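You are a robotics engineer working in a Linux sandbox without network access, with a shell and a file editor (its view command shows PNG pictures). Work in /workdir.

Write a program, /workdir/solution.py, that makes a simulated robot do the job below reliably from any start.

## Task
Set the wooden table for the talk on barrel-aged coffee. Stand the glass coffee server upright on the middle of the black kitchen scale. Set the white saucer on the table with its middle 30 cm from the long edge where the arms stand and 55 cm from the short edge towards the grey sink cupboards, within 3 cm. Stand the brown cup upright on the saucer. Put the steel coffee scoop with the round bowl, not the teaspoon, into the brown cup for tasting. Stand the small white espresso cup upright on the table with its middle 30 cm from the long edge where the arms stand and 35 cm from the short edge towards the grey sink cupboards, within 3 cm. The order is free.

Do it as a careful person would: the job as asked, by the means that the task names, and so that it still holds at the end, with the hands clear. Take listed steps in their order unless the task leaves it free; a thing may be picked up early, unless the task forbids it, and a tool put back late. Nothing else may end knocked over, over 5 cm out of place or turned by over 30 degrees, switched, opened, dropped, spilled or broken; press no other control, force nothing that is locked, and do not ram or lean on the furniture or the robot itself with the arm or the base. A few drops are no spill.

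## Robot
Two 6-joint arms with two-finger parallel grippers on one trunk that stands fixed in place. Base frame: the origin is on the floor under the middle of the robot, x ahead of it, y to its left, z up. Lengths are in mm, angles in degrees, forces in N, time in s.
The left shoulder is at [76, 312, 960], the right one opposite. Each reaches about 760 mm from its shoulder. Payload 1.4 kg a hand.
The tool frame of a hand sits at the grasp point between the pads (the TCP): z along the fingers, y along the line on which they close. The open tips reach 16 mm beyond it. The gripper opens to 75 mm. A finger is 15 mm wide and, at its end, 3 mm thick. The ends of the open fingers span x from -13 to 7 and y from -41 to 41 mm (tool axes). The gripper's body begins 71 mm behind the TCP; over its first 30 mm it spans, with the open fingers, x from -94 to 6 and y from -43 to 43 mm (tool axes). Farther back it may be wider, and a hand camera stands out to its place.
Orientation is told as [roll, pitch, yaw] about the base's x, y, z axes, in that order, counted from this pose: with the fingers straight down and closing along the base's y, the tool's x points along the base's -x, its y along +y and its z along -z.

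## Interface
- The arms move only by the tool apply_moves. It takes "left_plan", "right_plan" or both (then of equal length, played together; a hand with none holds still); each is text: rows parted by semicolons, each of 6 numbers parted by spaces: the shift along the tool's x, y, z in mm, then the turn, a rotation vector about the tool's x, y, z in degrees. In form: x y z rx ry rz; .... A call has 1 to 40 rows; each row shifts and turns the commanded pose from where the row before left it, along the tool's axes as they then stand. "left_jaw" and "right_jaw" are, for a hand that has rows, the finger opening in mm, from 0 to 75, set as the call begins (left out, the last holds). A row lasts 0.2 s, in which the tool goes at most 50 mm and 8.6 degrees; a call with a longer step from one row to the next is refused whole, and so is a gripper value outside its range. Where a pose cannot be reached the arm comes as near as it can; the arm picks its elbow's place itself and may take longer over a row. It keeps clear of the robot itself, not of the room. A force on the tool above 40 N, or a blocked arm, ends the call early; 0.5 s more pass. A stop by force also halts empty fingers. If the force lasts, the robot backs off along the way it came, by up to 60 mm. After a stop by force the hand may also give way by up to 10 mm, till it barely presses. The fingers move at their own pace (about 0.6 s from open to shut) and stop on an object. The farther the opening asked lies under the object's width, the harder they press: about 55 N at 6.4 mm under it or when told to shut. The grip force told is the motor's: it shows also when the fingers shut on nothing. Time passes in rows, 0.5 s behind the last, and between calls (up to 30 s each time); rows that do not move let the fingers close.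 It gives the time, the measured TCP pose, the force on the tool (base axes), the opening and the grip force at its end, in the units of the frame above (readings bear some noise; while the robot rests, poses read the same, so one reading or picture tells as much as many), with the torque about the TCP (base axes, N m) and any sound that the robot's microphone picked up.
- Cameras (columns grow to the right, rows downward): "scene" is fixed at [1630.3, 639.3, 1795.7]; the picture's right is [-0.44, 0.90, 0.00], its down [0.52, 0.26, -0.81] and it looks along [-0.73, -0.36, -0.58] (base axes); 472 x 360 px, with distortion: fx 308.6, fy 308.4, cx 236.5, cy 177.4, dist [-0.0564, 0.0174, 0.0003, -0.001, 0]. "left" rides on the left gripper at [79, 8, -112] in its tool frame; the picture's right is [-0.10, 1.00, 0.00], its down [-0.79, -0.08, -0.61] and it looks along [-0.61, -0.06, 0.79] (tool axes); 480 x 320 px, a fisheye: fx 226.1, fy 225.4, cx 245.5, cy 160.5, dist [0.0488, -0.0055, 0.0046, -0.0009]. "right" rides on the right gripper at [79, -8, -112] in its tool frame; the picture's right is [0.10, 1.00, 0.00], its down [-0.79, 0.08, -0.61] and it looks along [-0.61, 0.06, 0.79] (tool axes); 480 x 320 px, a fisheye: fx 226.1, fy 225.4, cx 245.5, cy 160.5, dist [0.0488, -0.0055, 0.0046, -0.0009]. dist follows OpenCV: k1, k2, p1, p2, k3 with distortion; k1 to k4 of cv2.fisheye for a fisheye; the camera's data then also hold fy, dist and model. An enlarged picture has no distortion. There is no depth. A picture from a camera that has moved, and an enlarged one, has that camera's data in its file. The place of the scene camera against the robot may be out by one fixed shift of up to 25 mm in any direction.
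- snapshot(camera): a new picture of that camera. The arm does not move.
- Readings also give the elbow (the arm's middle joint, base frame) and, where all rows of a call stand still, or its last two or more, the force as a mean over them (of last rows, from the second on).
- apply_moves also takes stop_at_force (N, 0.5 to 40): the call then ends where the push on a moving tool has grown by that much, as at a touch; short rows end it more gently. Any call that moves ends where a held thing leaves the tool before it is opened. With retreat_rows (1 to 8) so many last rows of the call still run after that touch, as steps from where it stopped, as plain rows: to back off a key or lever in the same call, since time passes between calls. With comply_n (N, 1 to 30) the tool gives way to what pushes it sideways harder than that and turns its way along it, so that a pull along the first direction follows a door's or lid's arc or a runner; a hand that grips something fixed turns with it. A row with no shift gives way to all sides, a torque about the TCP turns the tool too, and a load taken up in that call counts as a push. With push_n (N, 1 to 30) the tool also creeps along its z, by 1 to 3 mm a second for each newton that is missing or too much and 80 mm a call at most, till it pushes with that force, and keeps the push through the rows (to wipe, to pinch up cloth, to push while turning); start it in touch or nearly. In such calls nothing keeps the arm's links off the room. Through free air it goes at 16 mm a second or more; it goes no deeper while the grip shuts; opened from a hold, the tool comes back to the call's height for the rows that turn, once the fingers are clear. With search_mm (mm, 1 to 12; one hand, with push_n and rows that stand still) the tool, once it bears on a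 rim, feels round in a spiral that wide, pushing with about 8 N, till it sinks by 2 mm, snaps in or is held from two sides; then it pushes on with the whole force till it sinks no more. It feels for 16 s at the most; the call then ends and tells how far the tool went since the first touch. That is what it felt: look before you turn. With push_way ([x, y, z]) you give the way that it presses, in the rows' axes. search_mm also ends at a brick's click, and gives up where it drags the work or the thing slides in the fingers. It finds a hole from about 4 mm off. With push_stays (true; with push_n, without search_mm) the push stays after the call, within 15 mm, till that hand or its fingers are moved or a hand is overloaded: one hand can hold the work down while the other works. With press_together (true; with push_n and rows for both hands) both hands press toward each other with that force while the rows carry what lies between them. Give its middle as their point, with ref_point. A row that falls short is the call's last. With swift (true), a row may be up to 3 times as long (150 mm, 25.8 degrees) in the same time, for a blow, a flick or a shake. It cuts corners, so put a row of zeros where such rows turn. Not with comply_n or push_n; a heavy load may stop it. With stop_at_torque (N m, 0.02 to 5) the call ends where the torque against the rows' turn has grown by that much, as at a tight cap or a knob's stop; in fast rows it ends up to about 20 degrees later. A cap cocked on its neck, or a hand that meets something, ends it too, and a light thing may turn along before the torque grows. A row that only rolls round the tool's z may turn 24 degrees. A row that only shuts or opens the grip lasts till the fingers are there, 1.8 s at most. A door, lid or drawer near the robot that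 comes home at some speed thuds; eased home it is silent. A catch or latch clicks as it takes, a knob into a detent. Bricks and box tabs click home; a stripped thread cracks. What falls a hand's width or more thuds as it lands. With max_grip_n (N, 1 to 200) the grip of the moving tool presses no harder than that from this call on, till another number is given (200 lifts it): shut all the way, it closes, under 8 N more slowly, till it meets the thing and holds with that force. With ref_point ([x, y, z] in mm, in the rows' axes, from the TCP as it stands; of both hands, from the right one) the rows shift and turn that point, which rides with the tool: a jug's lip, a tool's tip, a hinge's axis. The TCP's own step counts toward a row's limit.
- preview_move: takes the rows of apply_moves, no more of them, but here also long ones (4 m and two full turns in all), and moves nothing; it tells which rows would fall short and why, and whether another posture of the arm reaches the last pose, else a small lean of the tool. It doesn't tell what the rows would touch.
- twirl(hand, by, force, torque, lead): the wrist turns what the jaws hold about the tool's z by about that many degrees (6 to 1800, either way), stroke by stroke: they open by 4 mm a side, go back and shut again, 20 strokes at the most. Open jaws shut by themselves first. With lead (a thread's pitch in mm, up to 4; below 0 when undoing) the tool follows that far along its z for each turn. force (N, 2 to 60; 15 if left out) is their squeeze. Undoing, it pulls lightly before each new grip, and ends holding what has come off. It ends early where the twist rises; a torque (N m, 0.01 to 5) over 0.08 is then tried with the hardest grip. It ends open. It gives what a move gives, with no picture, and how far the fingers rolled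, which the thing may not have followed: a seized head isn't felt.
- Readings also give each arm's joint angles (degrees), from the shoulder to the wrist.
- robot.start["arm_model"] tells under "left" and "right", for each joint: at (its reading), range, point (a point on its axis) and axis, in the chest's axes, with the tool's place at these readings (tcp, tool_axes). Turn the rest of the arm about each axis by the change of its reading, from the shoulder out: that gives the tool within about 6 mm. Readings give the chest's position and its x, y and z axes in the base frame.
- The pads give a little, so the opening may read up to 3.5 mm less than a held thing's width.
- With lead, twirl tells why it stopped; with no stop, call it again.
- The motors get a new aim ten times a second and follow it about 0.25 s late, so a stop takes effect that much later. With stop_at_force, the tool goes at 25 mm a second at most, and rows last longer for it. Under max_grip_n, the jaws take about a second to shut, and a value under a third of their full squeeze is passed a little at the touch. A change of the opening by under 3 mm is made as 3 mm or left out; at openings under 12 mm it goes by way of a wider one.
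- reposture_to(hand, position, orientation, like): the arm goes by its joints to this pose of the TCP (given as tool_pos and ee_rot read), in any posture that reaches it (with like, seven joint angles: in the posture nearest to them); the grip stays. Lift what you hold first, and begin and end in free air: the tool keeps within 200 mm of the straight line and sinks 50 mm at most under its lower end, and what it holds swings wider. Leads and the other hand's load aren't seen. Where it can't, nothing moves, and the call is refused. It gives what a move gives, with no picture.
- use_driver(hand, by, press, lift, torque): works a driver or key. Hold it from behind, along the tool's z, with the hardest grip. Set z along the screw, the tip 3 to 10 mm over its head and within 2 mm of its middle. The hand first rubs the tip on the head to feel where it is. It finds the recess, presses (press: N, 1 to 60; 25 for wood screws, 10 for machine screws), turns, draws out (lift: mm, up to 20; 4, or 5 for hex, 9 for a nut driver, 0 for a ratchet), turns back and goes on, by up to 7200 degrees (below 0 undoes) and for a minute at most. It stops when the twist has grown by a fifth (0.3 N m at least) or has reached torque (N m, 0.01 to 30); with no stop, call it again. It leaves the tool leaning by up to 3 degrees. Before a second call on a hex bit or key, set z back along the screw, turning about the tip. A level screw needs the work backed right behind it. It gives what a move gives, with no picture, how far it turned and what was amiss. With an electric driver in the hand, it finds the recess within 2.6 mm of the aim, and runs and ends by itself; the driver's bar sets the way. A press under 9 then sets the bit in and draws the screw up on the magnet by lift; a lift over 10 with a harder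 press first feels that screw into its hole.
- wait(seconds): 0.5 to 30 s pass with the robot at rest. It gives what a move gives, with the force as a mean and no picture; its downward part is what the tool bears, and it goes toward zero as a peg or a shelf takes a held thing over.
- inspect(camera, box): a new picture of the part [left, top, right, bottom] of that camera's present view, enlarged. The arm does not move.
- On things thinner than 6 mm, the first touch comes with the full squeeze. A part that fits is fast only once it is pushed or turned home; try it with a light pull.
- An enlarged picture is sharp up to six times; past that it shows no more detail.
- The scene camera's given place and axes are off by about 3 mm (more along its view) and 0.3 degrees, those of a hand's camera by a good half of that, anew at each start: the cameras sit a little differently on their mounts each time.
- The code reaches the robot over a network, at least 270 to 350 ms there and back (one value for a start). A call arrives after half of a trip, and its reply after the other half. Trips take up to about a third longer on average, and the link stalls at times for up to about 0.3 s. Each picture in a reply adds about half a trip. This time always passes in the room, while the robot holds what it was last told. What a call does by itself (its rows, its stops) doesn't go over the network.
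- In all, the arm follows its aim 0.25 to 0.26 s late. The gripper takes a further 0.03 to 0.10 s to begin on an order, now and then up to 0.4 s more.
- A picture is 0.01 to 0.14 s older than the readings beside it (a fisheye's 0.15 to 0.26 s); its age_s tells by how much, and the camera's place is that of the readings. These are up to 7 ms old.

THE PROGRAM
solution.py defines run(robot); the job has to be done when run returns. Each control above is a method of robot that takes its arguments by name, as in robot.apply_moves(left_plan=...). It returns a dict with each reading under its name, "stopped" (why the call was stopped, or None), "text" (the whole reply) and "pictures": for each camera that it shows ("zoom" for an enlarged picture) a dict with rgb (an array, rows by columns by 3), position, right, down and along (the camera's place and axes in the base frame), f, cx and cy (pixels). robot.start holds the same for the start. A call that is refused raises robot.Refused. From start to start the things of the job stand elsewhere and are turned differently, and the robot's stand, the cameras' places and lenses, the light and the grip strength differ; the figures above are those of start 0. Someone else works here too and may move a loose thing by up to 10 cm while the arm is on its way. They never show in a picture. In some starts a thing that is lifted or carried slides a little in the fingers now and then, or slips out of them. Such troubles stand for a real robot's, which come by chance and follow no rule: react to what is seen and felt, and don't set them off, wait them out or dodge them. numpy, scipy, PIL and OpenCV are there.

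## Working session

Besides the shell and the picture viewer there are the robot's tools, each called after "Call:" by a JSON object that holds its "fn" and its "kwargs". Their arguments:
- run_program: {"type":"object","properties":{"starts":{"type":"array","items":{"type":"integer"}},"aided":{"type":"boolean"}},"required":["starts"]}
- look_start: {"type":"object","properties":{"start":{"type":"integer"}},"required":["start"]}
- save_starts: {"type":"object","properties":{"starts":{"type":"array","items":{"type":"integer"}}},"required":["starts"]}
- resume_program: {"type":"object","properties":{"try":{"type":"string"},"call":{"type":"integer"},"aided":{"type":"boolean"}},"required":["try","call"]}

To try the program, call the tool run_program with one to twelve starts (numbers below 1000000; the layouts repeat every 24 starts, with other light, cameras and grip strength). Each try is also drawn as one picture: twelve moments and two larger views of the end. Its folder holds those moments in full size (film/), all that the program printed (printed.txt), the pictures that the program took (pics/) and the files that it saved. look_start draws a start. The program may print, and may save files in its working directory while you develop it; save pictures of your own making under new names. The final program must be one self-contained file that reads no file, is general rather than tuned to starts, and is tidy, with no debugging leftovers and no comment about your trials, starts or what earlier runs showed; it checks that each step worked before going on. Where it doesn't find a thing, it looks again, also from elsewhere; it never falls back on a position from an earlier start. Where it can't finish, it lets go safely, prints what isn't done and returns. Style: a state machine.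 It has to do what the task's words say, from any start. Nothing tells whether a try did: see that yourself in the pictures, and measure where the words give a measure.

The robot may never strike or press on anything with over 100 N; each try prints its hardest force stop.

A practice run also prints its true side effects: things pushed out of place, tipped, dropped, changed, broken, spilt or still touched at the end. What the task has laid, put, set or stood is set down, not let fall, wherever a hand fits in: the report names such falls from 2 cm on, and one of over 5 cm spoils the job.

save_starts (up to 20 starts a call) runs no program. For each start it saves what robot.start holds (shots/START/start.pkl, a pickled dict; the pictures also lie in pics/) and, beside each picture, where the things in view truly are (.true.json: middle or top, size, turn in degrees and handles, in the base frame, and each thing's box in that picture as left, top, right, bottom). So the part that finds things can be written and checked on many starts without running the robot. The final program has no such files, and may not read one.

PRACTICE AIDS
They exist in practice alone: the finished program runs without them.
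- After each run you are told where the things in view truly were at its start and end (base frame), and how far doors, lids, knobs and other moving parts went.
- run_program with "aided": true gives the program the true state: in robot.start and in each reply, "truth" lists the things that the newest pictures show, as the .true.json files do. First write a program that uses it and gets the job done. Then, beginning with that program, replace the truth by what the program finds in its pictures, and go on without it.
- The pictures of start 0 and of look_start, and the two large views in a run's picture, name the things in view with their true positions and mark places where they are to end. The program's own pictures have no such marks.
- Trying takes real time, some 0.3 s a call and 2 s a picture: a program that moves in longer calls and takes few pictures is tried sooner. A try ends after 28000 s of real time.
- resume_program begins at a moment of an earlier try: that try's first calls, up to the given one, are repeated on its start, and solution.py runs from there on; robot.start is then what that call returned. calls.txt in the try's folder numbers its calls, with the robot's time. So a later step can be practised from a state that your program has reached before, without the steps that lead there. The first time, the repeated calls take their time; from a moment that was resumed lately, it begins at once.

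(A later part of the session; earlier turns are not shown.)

Call:
{"fn": "run_program", "kwargs": {"starts": [50,51,52,53,54,55,62,63,64,65,66,67]}}

```text
start 50: the program ran to its end; ended at 507 s after 321 calls; force stops 0; side effects: none; picture: runs/024_start50/film.png
truly, at the start (base frame, mm): coffee server middle [387.0, 324.0, 960.0], turned -2.0 degrees; kitchen scale pan top [638.0, 484.0, 918.0], turned -90.0 degrees; saucer middle [680.0, 216.0, 910.0], turned -156.0 degrees; tasting table top [800.0, 225.0, 900.0], turned -90.0 degrees; coffee cup middle [368.0, 149.0, 929.0], turned 64.0 degrees; espresso cup middle [509.0, -73.0, 922.0], turned -95.0 degrees; coffee scoop middle [423.0, 648.0, 912.0], turned 124.0 degrees; server lid middle [398.0, 324.0, 1017.0], turned -2.0 degrees; kitchen scale tare button middle [534.0, 429.0, 919.0], slid to -0.0 (shut 0.0, open 2.0)
truly, at the end (base frame, mm): coffee server middle [629.0, 491.0, 978.0], turned -41.0 degrees; saucer middle [596.0, 174.0, 910.0], turned 152.0 degrees; tasting table top [800.0, 225.0, 900.0], turned -90.0 degrees; coffee cup middle [591.0, 160.0, 935.0], turned 62.0 degrees; espresso cup middle [605.0, -18.0, 922.0], turned -93.0 degrees; coffee scoop middle [587.0, 202.0, 959.0], turned 101.0 degrees; kitchen scale tare button middle [534.0, 429.0, 919.0], slid to -0.0 (shut 0.0, open 2.0)
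truly, parts that move: kitchen scale tare button slides from 0 (shut) to 2 (open) mm: -0 at the start, -0 to -0 on the way, -0 at the end

start 51: the program ran to its end; ended at 485 s after 305 calls; force stops 0; side effects: none; picture: runs/024_start51/film.png
truly, at the start (base frame, mm): coffee server middle [521.0, 87.0, 960.0], turned 179.0 degrees; kitchen scale pan top [688.0, 305.0, 918.0], turned -90.0 degrees; saucer middle [723.0, 7.0, 910.0], turned -70.0 degrees; tasting table top [850.0, 75.0, 900.0], turned -90.0 degrees; coffee cup middle [462.0, -67.0, 929.0], turned 170.0 degrees; espresso cup middle [492.0, -367.0, 922.0], turned -4.0 degrees; coffee scoop middle [480.0, 297.0, 912.0], turned -48.0 degrees; server lid middle [510.0, 87.0, 1017.0], turned 179.0 degrees; kitchen scale middle [670.0, 305.0, 909.0], turned -90.0 degrees
truly, at the end (base frame, mm): coffee server middle [676.0, 301.0, 978.0], turned 29.0 degrees; kitchen scale pan top [688.0, 305.0, 918.0], turned -90.0 degrees; saucer middle [644.0, 23.0, 910.0], turned -77.0 degrees; tasting table top [850.0, 75.0, 900.0], turned -90.0 degrees; coffee cup middle [666.0, 14.0, 935.0], turned 167.0 degrees; espresso cup middle [649.0, -175.0, 922.0], turned -22.0 degrees; coffee scoop middle [666.0, 46.0, 960.0], turned 73.0 degrees
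truly, parts that move: kitchen scale tare button slides from 0 (shut) to 2 (open) mm: -0 at the start, -0 to -0 on the way, -0 at the end

start 52: the program ran to its end; ended at 439 s after 266 calls; force stops 0; side effects: none; picture: runs/024_start52/film.png
truly, at the start (base frame, mm): coffee server middle [416.0, 98.0, 960.0], turned -4.0 degrees; kitchen scale pan top [644.0, 270.0, 918.0], turned -90.0 degrees; saucer middle [667.0, 69.0, 910.0], turned 8.0 degrees; tasting table top [850.0, -25.0, 900.0], turned -90.0 degrees; coffee cup middle [435.0, -61.0, 929.0], turned 157.0 degrees; espresso cup middle [506.0, -285.0, 922.0], turned -19.0 degrees; coffee scoop middle [404.0, 272.0, 912.0], turned 117.0 degrees; server lid middle [427.0, 97.0, 1017.0], turned -4.0 degrees; kitchen scale middle [626.0, 270.0, 909.0], turned -90.0 degrees
truly, at the end (base frame, mm): coffee server middle [645.0, 258.0, 978.0], turned 106.0 degrees; saucer middle [653.0, -75.0, 910.0], turned -7.0 degrees; tasting table top [850.0, -25.0, 900.0], turned -90.0 degrees; coffee cup middle [670.0, -72.0, 935.0], turned 155.0 degrees; espresso cup middle [647.0, -273.0, 922.0], turned -22.0 degrees; coffee scoop middle [628.0, -78.0, 960.0], turned -172.0 degrees
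truly, parts that move: kitchen scale tare button slides from 0 (shut) to 2 (open) mm: -0 at the start, -0 to -0 on the way, -0 at the end

start 53: the program ran to its end; ended at 537 s after 340 calls; force stops 0; side effects: none; picture: runs/024_start53/film.png
truly, at the start (base frame, mm): coffee server middle [449.0, 249.0, 960.0], turned -139.0 degrees; kitchen scale pan top [688.0, 430.0, 918.0], turned -90.0 degrees; saucer middle [707.0, 231.0, 910.0], turned -16.0 degrees; tasting table top [850.0, 75.0, 900.0], turned -90.0 degrees; coffee cup middle [409.0, -28.0, 929.0], turned 11.0 degrees; espresso cup middle [510.0, -269.0, 922.0], turned 86.0 degrees; coffee scoop middle [400.0, 486.0, 912.0], turned 47.0 degrees; server lid middle [441.0, 242.0, 1017.0], turned -138.0 degrees; kitchen scale tare button middle [584.0, 375.0, 919.0], slid to -0.0 (shut 0.0, open 2.0)
truly, at the end (base frame, mm): coffee server middle [683.0, 439.0, 978.0], turned -59.0 degrees; kitchen scale pan top [688.0, 430.0, 918.0], turned -90.0 degrees; saucer middle [648.0, 25.0, 910.0], turned -69.0 degrees; tasting table top [850.0, 75.0, 900.0], turned -90.0 degrees; coffee cup middle [649.0, 20.0, 935.0], turned 40.0 degrees; espresso cup middle [657.0, -188.0, 922.0], turned 88.0 degrees; coffee scoop middle [650.0, -2.0, 959.0], turned -115.0 degrees
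truly, parts that move: kitchen scale tare button slides from 0 (shut) to 2 (open) mm: -0 at the start, -0 to -0 on the way, -0 at the end
carry: stopped in row 8 (left hand): the held thing left the tool; the commanded pose is now the measured one

start 54: the program ran to its end; ended at 450 s after 276 calls; force stops 0; side effects: none; picture: runs/024_start54/film.png
truly, at the start (base frame, mm): coffee server middle [500.0, 119.0, 960.0], turned -90.0 degrees; kitchen scale pan top [688.0, 288.0, 918.0], turned -90.0 degrees; saucer middle [711.0, -18.0, 910.0], turned 23.0 degrees; tasting table top [850.0, 75.0, 900.0], turned -90.0 degrees; coffee cup middle [440.0, -91.0, 929.0], turned -3.0 degrees; espresso cup middle [610.0, -315.0, 922.0], turned 53.0 degrees; coffee scoop middle [469.0, 379.0, 912.0], turned 132.0 degrees; server lid middle [500.0, 108.0, 1017.0], turned -90.0 degrees; kitchen scale middle [670.0, 288.0, 909.0], turned -90.0 degrees
truly, at the end (base frame, mm): coffee server middle [693.0, 296.0, 978.0], turned -106.0 degrees; saucer middle [647.0, 26.0, 910.0], turned 22.0 degrees; tasting table top [850.0, 75.0, 900.0], turned -90.0 degrees; coffee cup middle [639.0, 23.0, 935.0], turned -2.0 degrees; espresso cup middle [651.0, -184.0, 922.0], turned 54.0 degrees; coffee scoop middle [651.0, 54.0, 959.0], turned 96.0 degrees
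truly, parts that move: kitchen scale tare button slides from 0 (shut) to 2 (open) mm: -0 at the start, -0 to -0 on the way, -0 at the end
let_go: the left arm cannot reach its aim

start 55: the program ran to its end; ended at 501 s after 330 calls; force stops 0; side effects: none; picture: runs/024_start55/film.png
truly, at the start (base frame, mm): coffee server middle [525.0, -143.0, 960.0], turned 1.0 degrees; kitchen scale pan top [738.0, 89.0, 918.0], turned -90.0 degrees; saucer middle [827.0, -166.0, 910.0], turned -78.0 degrees; tasting table top [900.0, -175.0, 900.0], turned -90.0 degrees; coffee cup middle [526.0, -296.0, 929.0], turned -5.0 degrees; espresso cup middle [538.0, -520.0, 922.0], turned -104.0 degrees; coffee scoop middle [443.0, 81.0, 912.0], turned 58.0 degrees; server lid middle [536.0, -143.0, 1017.0], turned 1.0 degrees; kitchen scale tare button middle [634.0, 34.0, 919.0], slid to -0.0 (shut 0.0, open 2.0)
truly, at the end (base frame, mm): coffee server middle [738.0, 76.0, 978.0], turned 24.0 degrees; saucer middle [703.0, -222.0, 910.0], turned -123.0 degrees; tasting table top [900.0, -175.0, 900.0], turned -90.0 degrees; coffee cup middle [700.0, -225.0, 935.0], turned -7.0 degrees; espresso cup middle [705.0, -414.0, 922.0], turned -97.0 degrees; coffee scoop middle [697.0, -254.0, 959.0], turned -131.0 degrees
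truly, parts that move: kitchen scale tare button slides from 0 (shut) to 2 (open) mm: -0 at the start, -0 to -0 on the way, -0 at the end
the left arm sags far under its load

start 62: the program ran to its end; ended at 519 s after 334 calls; force stops 0; side effects: none; picture: runs/024_start62/film.png
truly, at the start (base frame, mm): coffee server middle [493.0, 76.0, 960.0], turned -147.0 degrees; kitchen scale pan top [738.0, 259.0, 918.0], turned -90.0 degrees; saucer middle [783.0, -17.0, 910.0], turned 96.0 degrees; tasting table top [900.0, -75.0, 900.0], turned -90.0 degrees; coffee cup middle [531.0, -97.0, 929.0], turned 10.0 degrees; espresso cup middle [516.0, -232.0, 922.0], turned 86.0 degrees; coffee scoop middle [455.0, 288.0, 912.0], turned -101.0 degrees; server lid middle [484.0, 70.0, 1017.0], turned -147.0 degrees; kitchen scale tare button middle [634.0, 204.0, 919.0], slid to -0.0 (shut 0.0, open 2.0); kitchen scale middle [720.0, 259.0, 909.0], turned -90.0 degrees
truly, at the end (base frame, mm): coffee server middle [734.0, 269.0, 978.0], turned -53.0 degrees; saucer middle [694.0, -124.0, 910.0], turned 126.0 degrees; tasting table top [900.0, -75.0, 900.0], turned -90.0 degrees; coffee cup middle [690.0, -128.0, 935.0], turned 9.0 degrees; espresso cup middle [707.0, -330.0, 922.0], turned 76.0 degrees; coffee scoop middle [668.0, -136.0, 961.0], turned -180.0 degrees
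truly, parts that move: kitchen scale tare button slides from 0 (shut) to 2 (open) mm: -0 at the start, -0 to -0 on the way, -0 at the end

start 63: the program ran to its end; ended at 540 s after 332 calls; force stops 0; side effects: none; picture: runs/024_start63/film.png
truly, at the start (base frame, mm): coffee server middle [370.0, 268.0, 960.0], turned -29.0 degrees; kitchen scale pan top [610.0, 420.0, 918.0], turned -90.0 degrees; saucer middle [683.0, 179.0, 910.0], turned 0.0 degrees; tasting table top [800.0, 125.0, 900.0], turned -90.0 degrees; coffee cup middle [391.0, 53.0, 929.0], turned 139.0 degrees; espresso cup middle [362.0, -257.0, 922.0], turned 108.0 degrees; coffee scoop middle [371.0, 502.0, 912.0], turned -120.0 degrees; server lid middle [380.0, 263.0, 1017.0], turned -29.0 degrees; kitchen scale tare button middle [506.0, 365.0, 919.0], slid to -0.0 (shut 0.0, open 2.0); kitchen scale middle [592.0, 420.0, 909.0], turned -90.0 degrees
truly, at the end (base frame, mm): coffee server middle [593.0, 428.0, 978.0], turned -46.0 degrees; kitchen scale pan top [610.0, 420.0, 918.0], turned -90.0 degrees; saucer middle [599.0, 75.0, 910.0], turned 38.0 degrees; tasting table top [800.0, 125.0, 900.0], turned -90.0 degrees; coffee cup middle [612.0, 61.0, 935.0], turned 138.0 degrees; espresso cup middle [607.0, -138.0, 922.0], turned 108.0 degrees; coffee scoop middle [577.0, 48.0, 960.0], turned -149.0 degrees
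truly, parts that move: kitchen scale tare button slides from 0 (shut) to 2 (open) mm: -0 at the start, -0 to -0 on the way, -0 at the end
the espresso cup is not before the hand

start 64: the program ran to its end; ended at 939 s after 538 calls; force stops 0; side effects: none; picture: runs/024_start64/film.png
truly, at the start (base frame, mm): coffee server middle [451.0, -11.0, 960.0], turned 170.0 degrees; kitchen scale pan top [688.0, 186.0, 918.0], turned -90.0 degrees; saucer middle [750.0, -55.0, 910.0], turned 16.0 degrees; tasting table top [850.0, -25.0, 900.0], turned -90.0 degrees; coffee cup middle [401.0, -181.0, 929.0], turned -78.0 degrees; espresso cup middle [551.0, -317.0, 922.0], turned -46.0 degrees; coffee scoop middle [411.0, 189.0, 912.0], turned -141.0 degrees; kitchen scale tare button middle [584.0, 131.0, 919.0], slid to -0.0 (shut 0.0, open 2.0); server lid middle [440.0, -9.0, 1017.0], turned 170.0 degrees; kitchen scale middle [670.0, 186.0, 909.0], turned -90.0 degrees
truly, at the end (base frame, mm): coffee server middle [680.0, 171.0, 978.0], turned 62.0 degrees; kitchen scale pan top [688.0, 186.0, 918.0], turned -90.0 degrees; saucer middle [649.0, -75.0, 910.0], turned 46.0 degrees; tasting table top [850.0, -25.0, 900.0], turned -90.0 degrees; coffee cup middle [649.0, -64.0, 935.0], turned -77.0 degrees; espresso cup middle [647.0, -273.0, 922.0], turned -44.0 degrees; coffee scoop middle [556.0, 27.0, 912.0], turned -95.0 degrees
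truly, parts that move: kitchen scale tare button slides from 0 (shut) to 2 (open) mm: -0 at the start, -0 to -0 on the way, -0 at the end
the espresso cup is not before the hand
the brown cup has slipped in the fingers
carry: stopped in row 8 (right hand): the held thing left the tool; the commanded pose is now the measured one
carry: stopped in row 10 (right hand): the held thing left the tool; the commanded pose is now the measured one
not done: the scoop is not in its place

start 65: the program ran to its end; ended at 461 s after 310 calls; force stops 0; side effects: none; picture: runs/024_start65/film.png
truly, at the start (base frame, mm): coffee server middle [450.0, 421.0, 960.0], turned -90.0 degrees; kitchen scale pan top [638.0, 590.0, 918.0], turned -90.0 degrees; saucer middle [746.0, 347.0, 910.0], turned 37.0 degrees; tasting table top [800.0, 225.0, 900.0], turned -90.0 degrees; coffee cup middle [395.0, 207.0, 929.0], turned -69.0 degrees; espresso cup middle [345.0, 4.0, 922.0], turned -74.0 degrees; coffee scoop middle [390.0, 576.0, 912.0], turned 46.0 degrees; server lid middle [450.0, 410.0, 1017.0], turned -90.0 degrees
truly, at the end (base frame, mm): coffee server middle [625.0, 588.0, 978.0], turned 0.0 degrees; kitchen scale pan top [638.0, 590.0, 918.0], turned -90.0 degrees; saucer middle [601.0, 172.0, 910.0], turned -15.0 degrees; tasting table top [800.0, 225.0, 900.0], turned -90.0 degrees; coffee cup middle [601.0, 181.0, 935.0], turned -78.0 degrees; espresso cup middle [602.0, -15.0, 922.0], turned -76.0 degrees; coffee scoop middle [612.0, 139.0, 959.0], turned -82.0 degrees; kitchen scale tare button middle [534.0, 535.0, 919.0], slid to -0.0 (shut 0.0, open 2.0)
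truly, parts that move: kitchen scale tare button slides from 0 (shut) to 2 (open) mm: -0 at the start, -0 to -0 on the way, -0 at the end

start 66: the program ran to its end; ended at 619 s after 374 calls; force stops 0; side effects: none; picture: runs/024_start66/film.png
truly, at the start (base frame, mm): coffee server middle [446.0, 307.0, 960.0], turned 175.0 degrees; kitchen scale pan top [638.0, 485.0, 918.0], turned -90.0 degrees; saucer middle [703.0, 217.0, 910.0], turned 108.0 degrees; tasting table top [800.0, 225.0, 900.0], turned -90.0 degrees; coffee cup middle [390.0, 151.0, 929.0], turned -31.0 degrees; espresso cup middle [349.0, -153.0, 922.0], turned 23.0 degrees; coffee scoop middle [458.0, 625.0, 912.0], turned 83.0 degrees; server lid middle [435.0, 308.0, 1017.0], turned 175.0 degrees
truly, at the end (base frame, mm): coffee server middle [630.0, 500.0, 978.0], turned -62.0 degrees; kitchen scale pan top [638.0, 485.0, 918.0], turned -90.0 degrees; saucer middle [600.0, 171.0, 910.0], turned 78.0 degrees; tasting table top [800.0, 225.0, 900.0], turned -90.0 degrees; coffee cup middle [593.0, 168.0, 935.0], turned -27.0 degrees; espresso cup middle [595.0, -34.0, 922.0], turned 20.0 degrees; coffee scoop middle [621.0, 187.0, 959.0], turned 64.0 degrees
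truly, parts that move: kitchen scale tare button slides from 0 (shut) to 2 (open) mm: -0 at the start, -0 to -0 on the way, -0 at the end
the scoop is not before the hand

start 67: the program ran to its end; ended at 561 s after 357 calls; force stops 0; side effects: none; picture: runs/024_start67/film.png
truly, at the start (base frame, mm): coffee server middle [421.0, -20.0, 960.0], turned 88.0 degrees; kitchen scale pan top [638.0, 163.0, 918.0], turned -90.0 degrees; saucer middle [685.0, -143.0, 910.0], turned -11.0 degrees; tasting table top [800.0, -75.0, 900.0], turned -90.0 degrees; coffee cup middle [434.0, -248.0, 929.0], turned -100.0 degrees; espresso cup middle [544.0, -407.0, 922.0], turned -80.0 degrees; coffee scoop middle [444.0, 193.0, 912.0], turned 71.0 degrees; server lid middle [421.0, -9.0, 1017.0], turned 88.0 degrees; kitchen scale middle [620.0, 163.0, 909.0], turned -90.0 degrees
truly, at the end (base frame, mm): coffee server middle [628.0, 163.0, 978.0], turned 5.0 degrees; kitchen scale pan top [638.0, 163.0, 918.0], turned -90.0 degrees; saucer middle [599.0, -123.0, 910.0], turned -10.0 degrees; tasting table top [800.0, -75.0, 900.0], turned -90.0 degrees; coffee cup middle [603.0, -115.0, 935.0], turned -101.0 degrees; espresso cup middle [600.0, -318.0, 922.0], turned -78.0 degrees; coffee scoop middle [571.0, -136.0, 959.0], turned -170.0 degrees
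truly, parts that move: kitchen scale tare button slides from 0 (shut) to 2 (open) mm: -0 at the start, -0 to -0 on the way, -0 at the end
the server has slipped in the fingers
```

```bash
cd /workdir && ls runs/024_start64 && cat runs/024_start64/printed.txt && cat src/25_grips.py src/30_things.py
```

```text
calls.txt
film
film.png
pics
printed.txt
solution.py
the espresso cup is not before the hand
the brown cup has slipped in the fingers
carry: stopped in row 8 (right hand): the held thing left the tool; the commanded pose is now the measured one
carry: stopped in row 10 (right hand): the held thing left the tool; the commanded pose is now the measured one
not done: the scoop is not in its place
# ---------------------------------------------------------------- ways to hold the things

@dataclass
class Grips:
    """Ways to hold a thing: tool poses in its frame, at the hold and just before it, and their costs.

    The first `sliding` of them are too weak to lift it, and only slide it over the table.
    """
    holds: np.ndarray
    entries: np.ndarray
    costs: np.ndarray
    opening: float
    sliding: int = 0


def leaning(tilt, lowest=None):
    """Tool pose with the fingers tilted from the vertical towards +x, their lowest corner at a height."""
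    angle = np.radians(tilt)
    height = 0.0 if lowest is None else lowest + 16.0 * np.cos(angle) + 7.0 * abs(np.sin(angle))
    return shift(z=height) @ turn("y", -np.asarray(tilt)) @ DOWN


def wall_grips(radius, height, flare, depth):
    """A cup is pinched by its wall, away from the handle, with the fingers tilted along the wall."""
    around, way, tilt = grid(np.arange(60.0, 301.0, 15.0), [-90.0, 90.0], [0.0, 15.0, 30.0, 40.0, 48.0, 56.0])
    wall = turn("z", around) @ shift(radius, 0.0, height) @ turn("y", flare) @ turn("z", way)
    holds = wall @ shift(-9.0 * (1.0 - tilt / 50.0)) @ leaning(tilt, -depth)
    return Grips(holds, shift(z=depth + 18.0) @ holds, 0.2 * ((tilt - 30.0) / 26.0) ** 2, 34.0)


def rim_grips():
    """The saucer is pinched by its rim, one finger under it, with the fingers along its slope."""
    around, roll = grid(np.arange(0.0, 360.0, 7.5), [-90.0, 90.0])
    hold = leaning(62.0) @ turn("z", roll)
    return Grips(turn("z", around) @ shift(-62.0, 0.0, 23.0) @ hold,
                 turn("z", around) @ shift(-102.0, 0.0, 31.0) @ hold, 0.0 * roll, 27.0)


def handle_grips():
    """The server is lifted with one finger through its handle; a pinch across the handle can turn it."""
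    tilt, roll, x, z = np.array([(55, 0, 62, 64), (40, 0, 68, 62), (0, 180, 76, 75), (-15, 180, 79, 78),
                                 (-26, 180, 81, 82), (-34, 180, 82, 90), (-41, 180, 79, 96)]).T
    across = shift(x, 0.0, z) @ turn("z", 180.0) @ leaning(tilt) @ turn("z", roll) @ shift(z=-16.0)
    way, skew, slope = grid([-1.0, 1.0], [30.0, 22.0, 14.0, 5.0], [70.0, 67.0])
    tip = shift(np.minimum(14.0, 10.0 + 0.3 * skew), 0.0, -17.0) @ leaning(slope) @ shift(-7.0, 0.0, -16.0)
    through = shift(79.0, 0.0, 72.0) @ turn("y", -8.0) @ turn("z", way * (90.0 + skew)) @ tip
    holds = np.concatenate([across, through])
    costs = np.r_[1.0 + 0.0 * tilt, ((skew - 16.0) / 13.0) ** 2 + (70.0 - slope) / 6.0]
    return Grips(holds, holds @ shift(z=-48.0), costs, 26.0, sliding=len(across))


def stem_grips():
    """The scoop is held across its handle, near the end, with the fingers' backs clear of its bowl."""
    way, tilt = grid([0.0, 180.0], [-30.0, -15.0, 0.0, 15.0, 30.0, 45.0])
    way, tilt = (values[(way == 0.0) | (tilt > -30.0)] for values in (way, tilt))
    holds = shift(100.0) @ turn("z", way) @ shift(-10.0 * np.sin(np.radians(tilt))) @ leaning(tilt, 1.5)
    return Grips(holds, holds @ shift(z=-40.0), 0.1 * (tilt / 45.0) ** 2, 36.0)


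# ---------------------------------------------------------------- the things and how they look

AROUND = np.arange(0.0, 360.0, 15.0)
NEAR_SIDE = np.arange(-90.0, 91.0, 15.0)
FAR_SIDE = NEAR_SIDE + 180.0


@dataclass
class Contrast:
    """Pairs of points; at the first of a pair the channel is higher, by about the given size."""
    channel: str
    size: float
    high: np.ndarray
    low: np.ndarray
    weight: float = 1.0


def rim(channel, size, radius, height, angles=AROUND, gaps=(1.3, 3.5), weight=1.0):
    """A round edge, seen from +x and above, with the higher values inside it (outside, for negative gaps)."""
    facing = np.cos(np.radians(angles))[:, None]
    inward = ring(-1.0, 0.0, angles) * (1.0 - 0.3 * abs(facing)) + [0.0, 0.0, 0.7] * facing
    high, low = (np.vstack([ring(radius, height, angles) + sign * gap * inward for gap in gaps]) for sign in (1, -1))
    return Contrast(channel, size, high, low, weight)


def flank(channel, size, corners, weight=1.0):
    """The side of a round body, through (radius, height) corners, with the higher values inside."""
    high, low = (np.vstack([curve(corners, 5) + [sign * gap, 0.0, 0.0] for gap in (1.5, 3.5)]) for sign in (-1, 1))
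    return Contrast(channel, size, high, low, weight)


def curve(corners, count):
    """Evenly spread points on a line through (x, z) corners in a thing's plane of symmetry."""
    corners = np.array(corners, float)
    length = np.r_[0.0, np.cumsum(norm(np.diff(corners, axis=0)))]
    x, z = (np.interp(np.linspace(0, length[-1], count), length, values) for values in corners.T)
    return np.stack([x, 0 * x, z], -1)


def oblong(half_x, half_y, height, gap):
    """Points along the straight sides of a rectangle that is grown by gap."""
    t = np.linspace(-0.8, 0.8, 7)
    sides = [np.stack([x + 0 * t, y + 0 * t, height + 0 * t], -1) for sign in (-1, 1)
             for x, y in ((sign * (half_x + gap), t * half_y), (t * half_x, sign * (half_y + gap)))]
    return np.vstack(sides)


@dataclass(eq=False)
class Thing:
    """A thing's shape in its own frame (origin under its axis, handle along x) and where it is.

    body: contrasts that look alike from all sides, given with x towards the camera.
    flanks: contrasts at its outline on either side.
    faces: contrasts that turn with the thing.
    handle: middle line of the handle, with its channel, its contrast and how far beside it to compare.
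    discs: (radius, height) of slices through the body.
    blocks: upright boxes (x, half length, half width, corner radius, top) that enclose it.
    seat: (x, radius, height) of the round patch on which another thing can stand.
    seated: the body and flanks that it shows from above on the thing it belongs on, if they differ.
    lift, highest: how high it is carried over whatever it passes, and over the table at most.
    """
    name: str
    body: list
    discs: list
    blocks: list
    flanks: list = field(default_factory=list)
    faces: list = field(default_factory=list)
    handle: tuple = None
    seat: tuple = None
    seated: dict = field(default_factory=dict)
    grips: Grips = None
    weight: float = 0.0
    lift: float = 18.0
    highest: float = 85.0
    upright: bool = True
    pose: np.ndarray = None
    rests_on: "Thing" = None
    belongs_on: "Thing" = None
    tries: int = 0

    @property
    def place(self):
        return self.pose[:2, 3]

    @property
    def seat_point(self):
        return (self.pose @ [self.seat[0], 0.0, self.seat[2], 1.0])[:3]


def make_things():
    saucer = Thing(
        "saucer",
        body=[rim("white", 0.6, 74.5, 18.5, weight=3.0),
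              Contrast("white", 0.6, ring(58.0, 14.0, AROUND), ring(100.0, 0.0, AROUND))],
        discs=[(32.0, 1.0), (54.0, 10.0), (75.0, 19.0)],
        blocks=[(0.0, 0.0, 0.0, 75.0, 20.0)],
        seat=(0.0, 45.0, 6.0), grips=rim_grips(), weight=2.0)
    cup = Thing(
        "brown cup",
        body=[rim("white", 0.6, 49.5, 58.0, weight=3.0),
              rim("light", 0.15, 45.0, 58.5, gaps=(-2.2,)),
              Contrast("dark", 0.6, ring(46.5, 42.0, NEAR_SIDE / 2), ring(44.0, 50.0, 180.0 + NEAR_SIDE / 2))],
        flanks=[flank("dark", 0.5, [(38.0, 15.0), (45.5, 32.0)], weight=0.5)],
        discs=[(24.0, 1.0), (36.0, 14.0), (45.0, 32.0), (48.0, 45.0), (49.5, 59.0)],
        blocks=[(0.0, 0.0, 0.0, 50.0, 59.0), (58.0, 12.0, 0.0, 6.0, 52.0)],
        handle=(curve([(53, 48), (63, 48), (71, 40), (71, 30), (64, 21), (50, 18)], 12), "dark", 0.4, 7.5),
        grips=wall_grips(47.5, 59.0, 8.0, 22.0), weight=2.5)
    espresso = Thing(
        "espresso cup",
        body=[rim("white", 0.5, 36.5, 43.0, weight=3.0),
              rim("light", 0.15, 32.2, 43.5, gaps=(-2.2,)),
              Contrast("plain", 0.4, ring(24.0, 43.5, AROUND), ring(70.0, 10.0, AROUND))],
        flanks=[flank("white", 0.4, [(29.5, 12.0), (34.0, 24.0)], weight=0.5)],
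        discs=[(20.0, 1.0), (28.0, 10.0), (34.0, 24.0), (36.5, 44.0)],
        blocks=[(0.0, 0.0, 0.0, 37.0, 44.0), (44.0, 8.0, 0.0, 5.0, 39.0)],
        handle=(curve([(40, 36), (48, 35), (53, 29), (53, 21), (48, 14), (38, 11)], 12), "white", 0.25, 6.0),
        grips=wall_grips(34.7, 44.0, 12.0, 19.0), weight=1.2, lift=14.0)
    server = Thing(
        "server",
        body=[rim("dark", 0.6, 56.0, 6.0, NEAR_SIDE * 0.6),
              rim("dark", 0.6, 43.0, 110.0, FAR_SIDE, weight=0.7),
              rim("dark", 0.5, 42.5, 110.5, NEAR_SIDE * 0.8, gaps=(-1.3, -3.0)),
              rim("dark", 0.5, 22.0, 124.5),
              Contrast("dark", 1.0, ring(43.0, 98.0, NEAR_SIDE), ring(90.0, 0.0, NEAR_SIDE))],
        flanks=[flank("dark", 0.6, [(44.8, 89.0), (43.8, 107.0)], weight=0.6),
                flank("dark", 0.6, [(58.0, 15.0), (56.5, 24.0), (54.0, 33.0)], weight=0.6)],
        discs=[(52.0, 2.0), (62.0, 15.0), (54.0, 42.0), (47.0, 65.0), (43.0, 88.0), (44.0, 117.0)],
        blocks=[(0.0, 0.0, 0.0, 62.0, 45.0), (0.0, 0.0, 0.0, 54.0, 85.0), (-4.0, 3.0, 0.0, 44.0, 120.0),
                (0.0, 0.0, 0.0, 22.0, 129.0), (64.0, 15.0, 0.0, 6.0, 114.0)],
        handle=(curve([(52, 112), (58, 110), (67, 102), (75, 89), (80, 74), (80, 60), (76.5, 48), (69, 40), (63, 41),
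                       (48, 82)], 26), "dark", 0.5, 7.5),
        seated=dict(body=[rim("warm", 0.4, 59.5, 10.0, NEAR_SIDE * 0.9, gaps=(2.0, 4.0), weight=2.0),
                          rim("dark", 0.4, 22.0, 124.5, weight=0.7)],
                    flanks=[flank("warm", 0.4, [(60.5, 16.0), (57.0, 32.0), (52.0, 48.0)], weight=0.5)]),
        grips=handle_grips(), weight=6.3, lift=23.0, highest=54.0)
    scoop = Thing(
        "scoop",
        body=[rim("plain", 0.4, 19.7, 24.0, weight=2.0),
              Contrast("plain", 0.4, ring(10.0, 24.0, AROUND), ring(42.0, 8.0, AROUND))],
        discs=[(18.0, 1.0), (20.0, 12.0), (20.0, 24.0)],
        blocks=[(0.0, 0.0, 0.0, 21.0, 25.0), (48.0, 26.0, 0.0, 5.0, 25.0), (98.0, 24.0, 0.0, 6.0, 19.0)],
        handle=(curve([(26, 23), (124, 8)], 16), "plain", 0.3, 6.5),
        grips=stem_grips(), weight=0.4, highest=160.0, upright=False)
    display = np.array([[-88.0, y, 18.0] for y in (-26.0, -22.0, 22.0, 26.0)])
    scale = Thing(
        "scale",
        body=[Contrast("plain", 0.5, ring(78.0, 18.0, AROUND), ring(150.0, 0.0, AROUND))],
        faces=[Contrast("plain", 0.5, *[np.vstack([oblong(110.0, 85.0, 14.0, sign * gap) for gap in (3.0, 8.0)])
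                                        for sign in (-1, 1)], weight=3.0),
               Contrast("light", 0.6, display, display + [26.0, 0.0, 0.0], weight=0.5)],
        discs=[(85.0, 18.0)],
        blocks=[(0.0, 95.0, 70.0, 15.0, 19.0), (-86.0, 0.0, 55.0, 10.0, 23.0)],
        seat=(18.0, 90.0, 18.0))
    server.belongs_on, cup.belongs_on, scoop.belongs_on = scale, saucer, cup
    return scale, saucer, cup, server, espresso, scoop


def channel_at(picture, channel, points):
    """Values of a channel at (n, m, 3) points, and whether the picture shows them."""
    pixels = picture.project(points)
    return picture.sample(picture.channels[channel], pixels), picture.sample(picture.visible, pixels) > 0.99


def contrast_votes(marks, picture):
    """For (contrast, poses) pairs, the weighted agreement at each pose and the share that is in view."""
    agreement = seen = 0.0
    total = sum(contrast.weight for contrast, _ in marks)
    for contrast, poses in marks:
        high, high_seen = channel_at(picture, contrast.channel, apply(poses, contrast.high))
        low, low_seen = channel_at(picture, contrast.channel, apply(poses, contrast.low))
        both = high_seen & low_seen
        agreement = agreement + (np.tanh((high - low) / contrast.size) * both).mean(1) * contrast.weight / total
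        seen = seen + both.mean(1) * contrast.weight / total
    return agreement, seen


def camera_from(poses, picture):
    """Where the picture's camera lies in the frame of each pose."""
    return np.einsum("nij,ni->nj", poses[:, :3, :3], picture.pose[:3, 3] - poses[:, :3, 3])


def body_votes(thing, poses, picture):
    if poses[0, 2, 3] > 3.0 and picture.pose[2, 3] > 200.0:
        thing = replace(thing, **thing.seated)
    eye = camera_from(poses, picture)
    facing = poses @ turn("z", heading(eye))
    marks = [(contrast, facing) for contrast in thing.body]
    for contrast in thing.flanks:
        grazing = np.degrees(np.arccos(np.minimum(contrast.high[:, 0].mean() / norm(eye[:, :2]), 0.9)))
        marks += [(contrast, facing @ turn("z", sign * grazing)) for sign in (-1, 1)]
    return contrast_votes(marks, picture)


def turn_votes(thing, poses, picture):
    """Like body_votes, for the parts that tell how the thing is turned."""
    if thing.handle is None:
        return contrast_votes([(contrast, poses) for contrast in thing.faces], picture)
    line, channel, size, beside = thing.handle
    eye = camera_from(poses, picture)[:, None]
    ray = line - eye
    across = np.cross(np.gradient(line, axis=0), ray)
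    across *= beside / (norm(across)[..., None] + 1e-6)
    middle, seen = channel_at(picture, channel, apply(poses, line))
    for radius, height in thing.discs:
        seen &= norm(eye[..., :2] + ray[..., :2] * (height - eye[..., 2:]) / ray[..., 2:]) > radius + 2.0
    sides = [channel_at(picture, channel, apply(poses, line + sign * across))[0] for sign in (-1, 1)]
    step = (middle - np.maximum(*sides) + middle - np.mean(sides, 0)) / 2
    return (np.tanh(step / size) * seen).mean(1), seen.mean(1)


def tally(votes, thing, poses, pictures):
    """Agreement and share in view, summed over pictures; sharper pictures count for more."""
    agreement = seen = 0.0
    for picture in pictures:
        sharpness = np.minimum(1.0, 1.3 * picture.shot["f"] / picture.range_of(poses[:, :3, 3])) ** 2
        more_agreement, more_seen = votes(thing, poses, picture)
        agreement, seen = agreement + sharpness * more_agreement, seen + sharpness * more_seen
    return agreement, seen


def likeness(thing, poses, pictures, turned=True):
    """How well the pictures show the thing at each pose: about 0 for not at all, up to 1."""
    agreement, seen = tally(body_votes, thing, poses, pictures)
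    score = agreement / np.maximum(seen, 0.5)
    if turned and (thing.handle or thing.faces):
        agreement, seen = tally(turn_votes, thing, poses, pictures)
        score = score + 0.5 * (agreement - 0.3 * seen) / max(np.max(seen), 0.5)
    return score


def polish(thing, pose, pictures, reach=5.0, rise=0.0, lean=0.0):
    """The likeliest pose within about this reach of the given one, by ever narrower sampling; its likeness."""
    pictures = [picture for picture in pictures if picture.shows(pose[:3, 3], 150.0)] or pictures[:1]
    spread = np.array([reach, reach, rise, lean, lean, 5.0 * bool(thing.handle or thing.faces)]) + 1e-3
    draws = np.random.default_rng(1).standard_normal((160, 6))
    middle, shape = np.zeros(6), np.diag(spread)
    for _ in range(7):
        changes = middle + np.vstack([draws, -draws]) @ shape.T
        scores = likeness(thing, nudge(pose, changes), pictures)
        order = np.argsort(0.01 * ((changes / spread) ** 2).sum(1) - scores)[:20]
        steps = changes[order] - middle
        middle, shape = changes[order].mean(0), np.linalg.cholesky(steps.T @ steps / 20 + np.diag((spread / 100) ** 2))
    return nudge(pose, middle), scores[order].mean()


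def search(thing, pictures, places):
    """The best upright pose of the thing near one of the places (x, y, z), and its likeness."""
    poses = shift(*places.T)
    scores = likeness(thing, poses, pictures, turned=False)
    poses = poses[np.argsort(-scores)[:150 if thing.faces else 40]]
    if thing.handle or thing.faces:
        poses = (poses[:, None] @ turn("z", np.arange(0.0, 360.0, 4.0))).reshape(-1, 4, 4)
        poses = poses[np.argsort(-likeness(thing, poses, pictures))]
    return polish(thing, poses[0], pictures)
```

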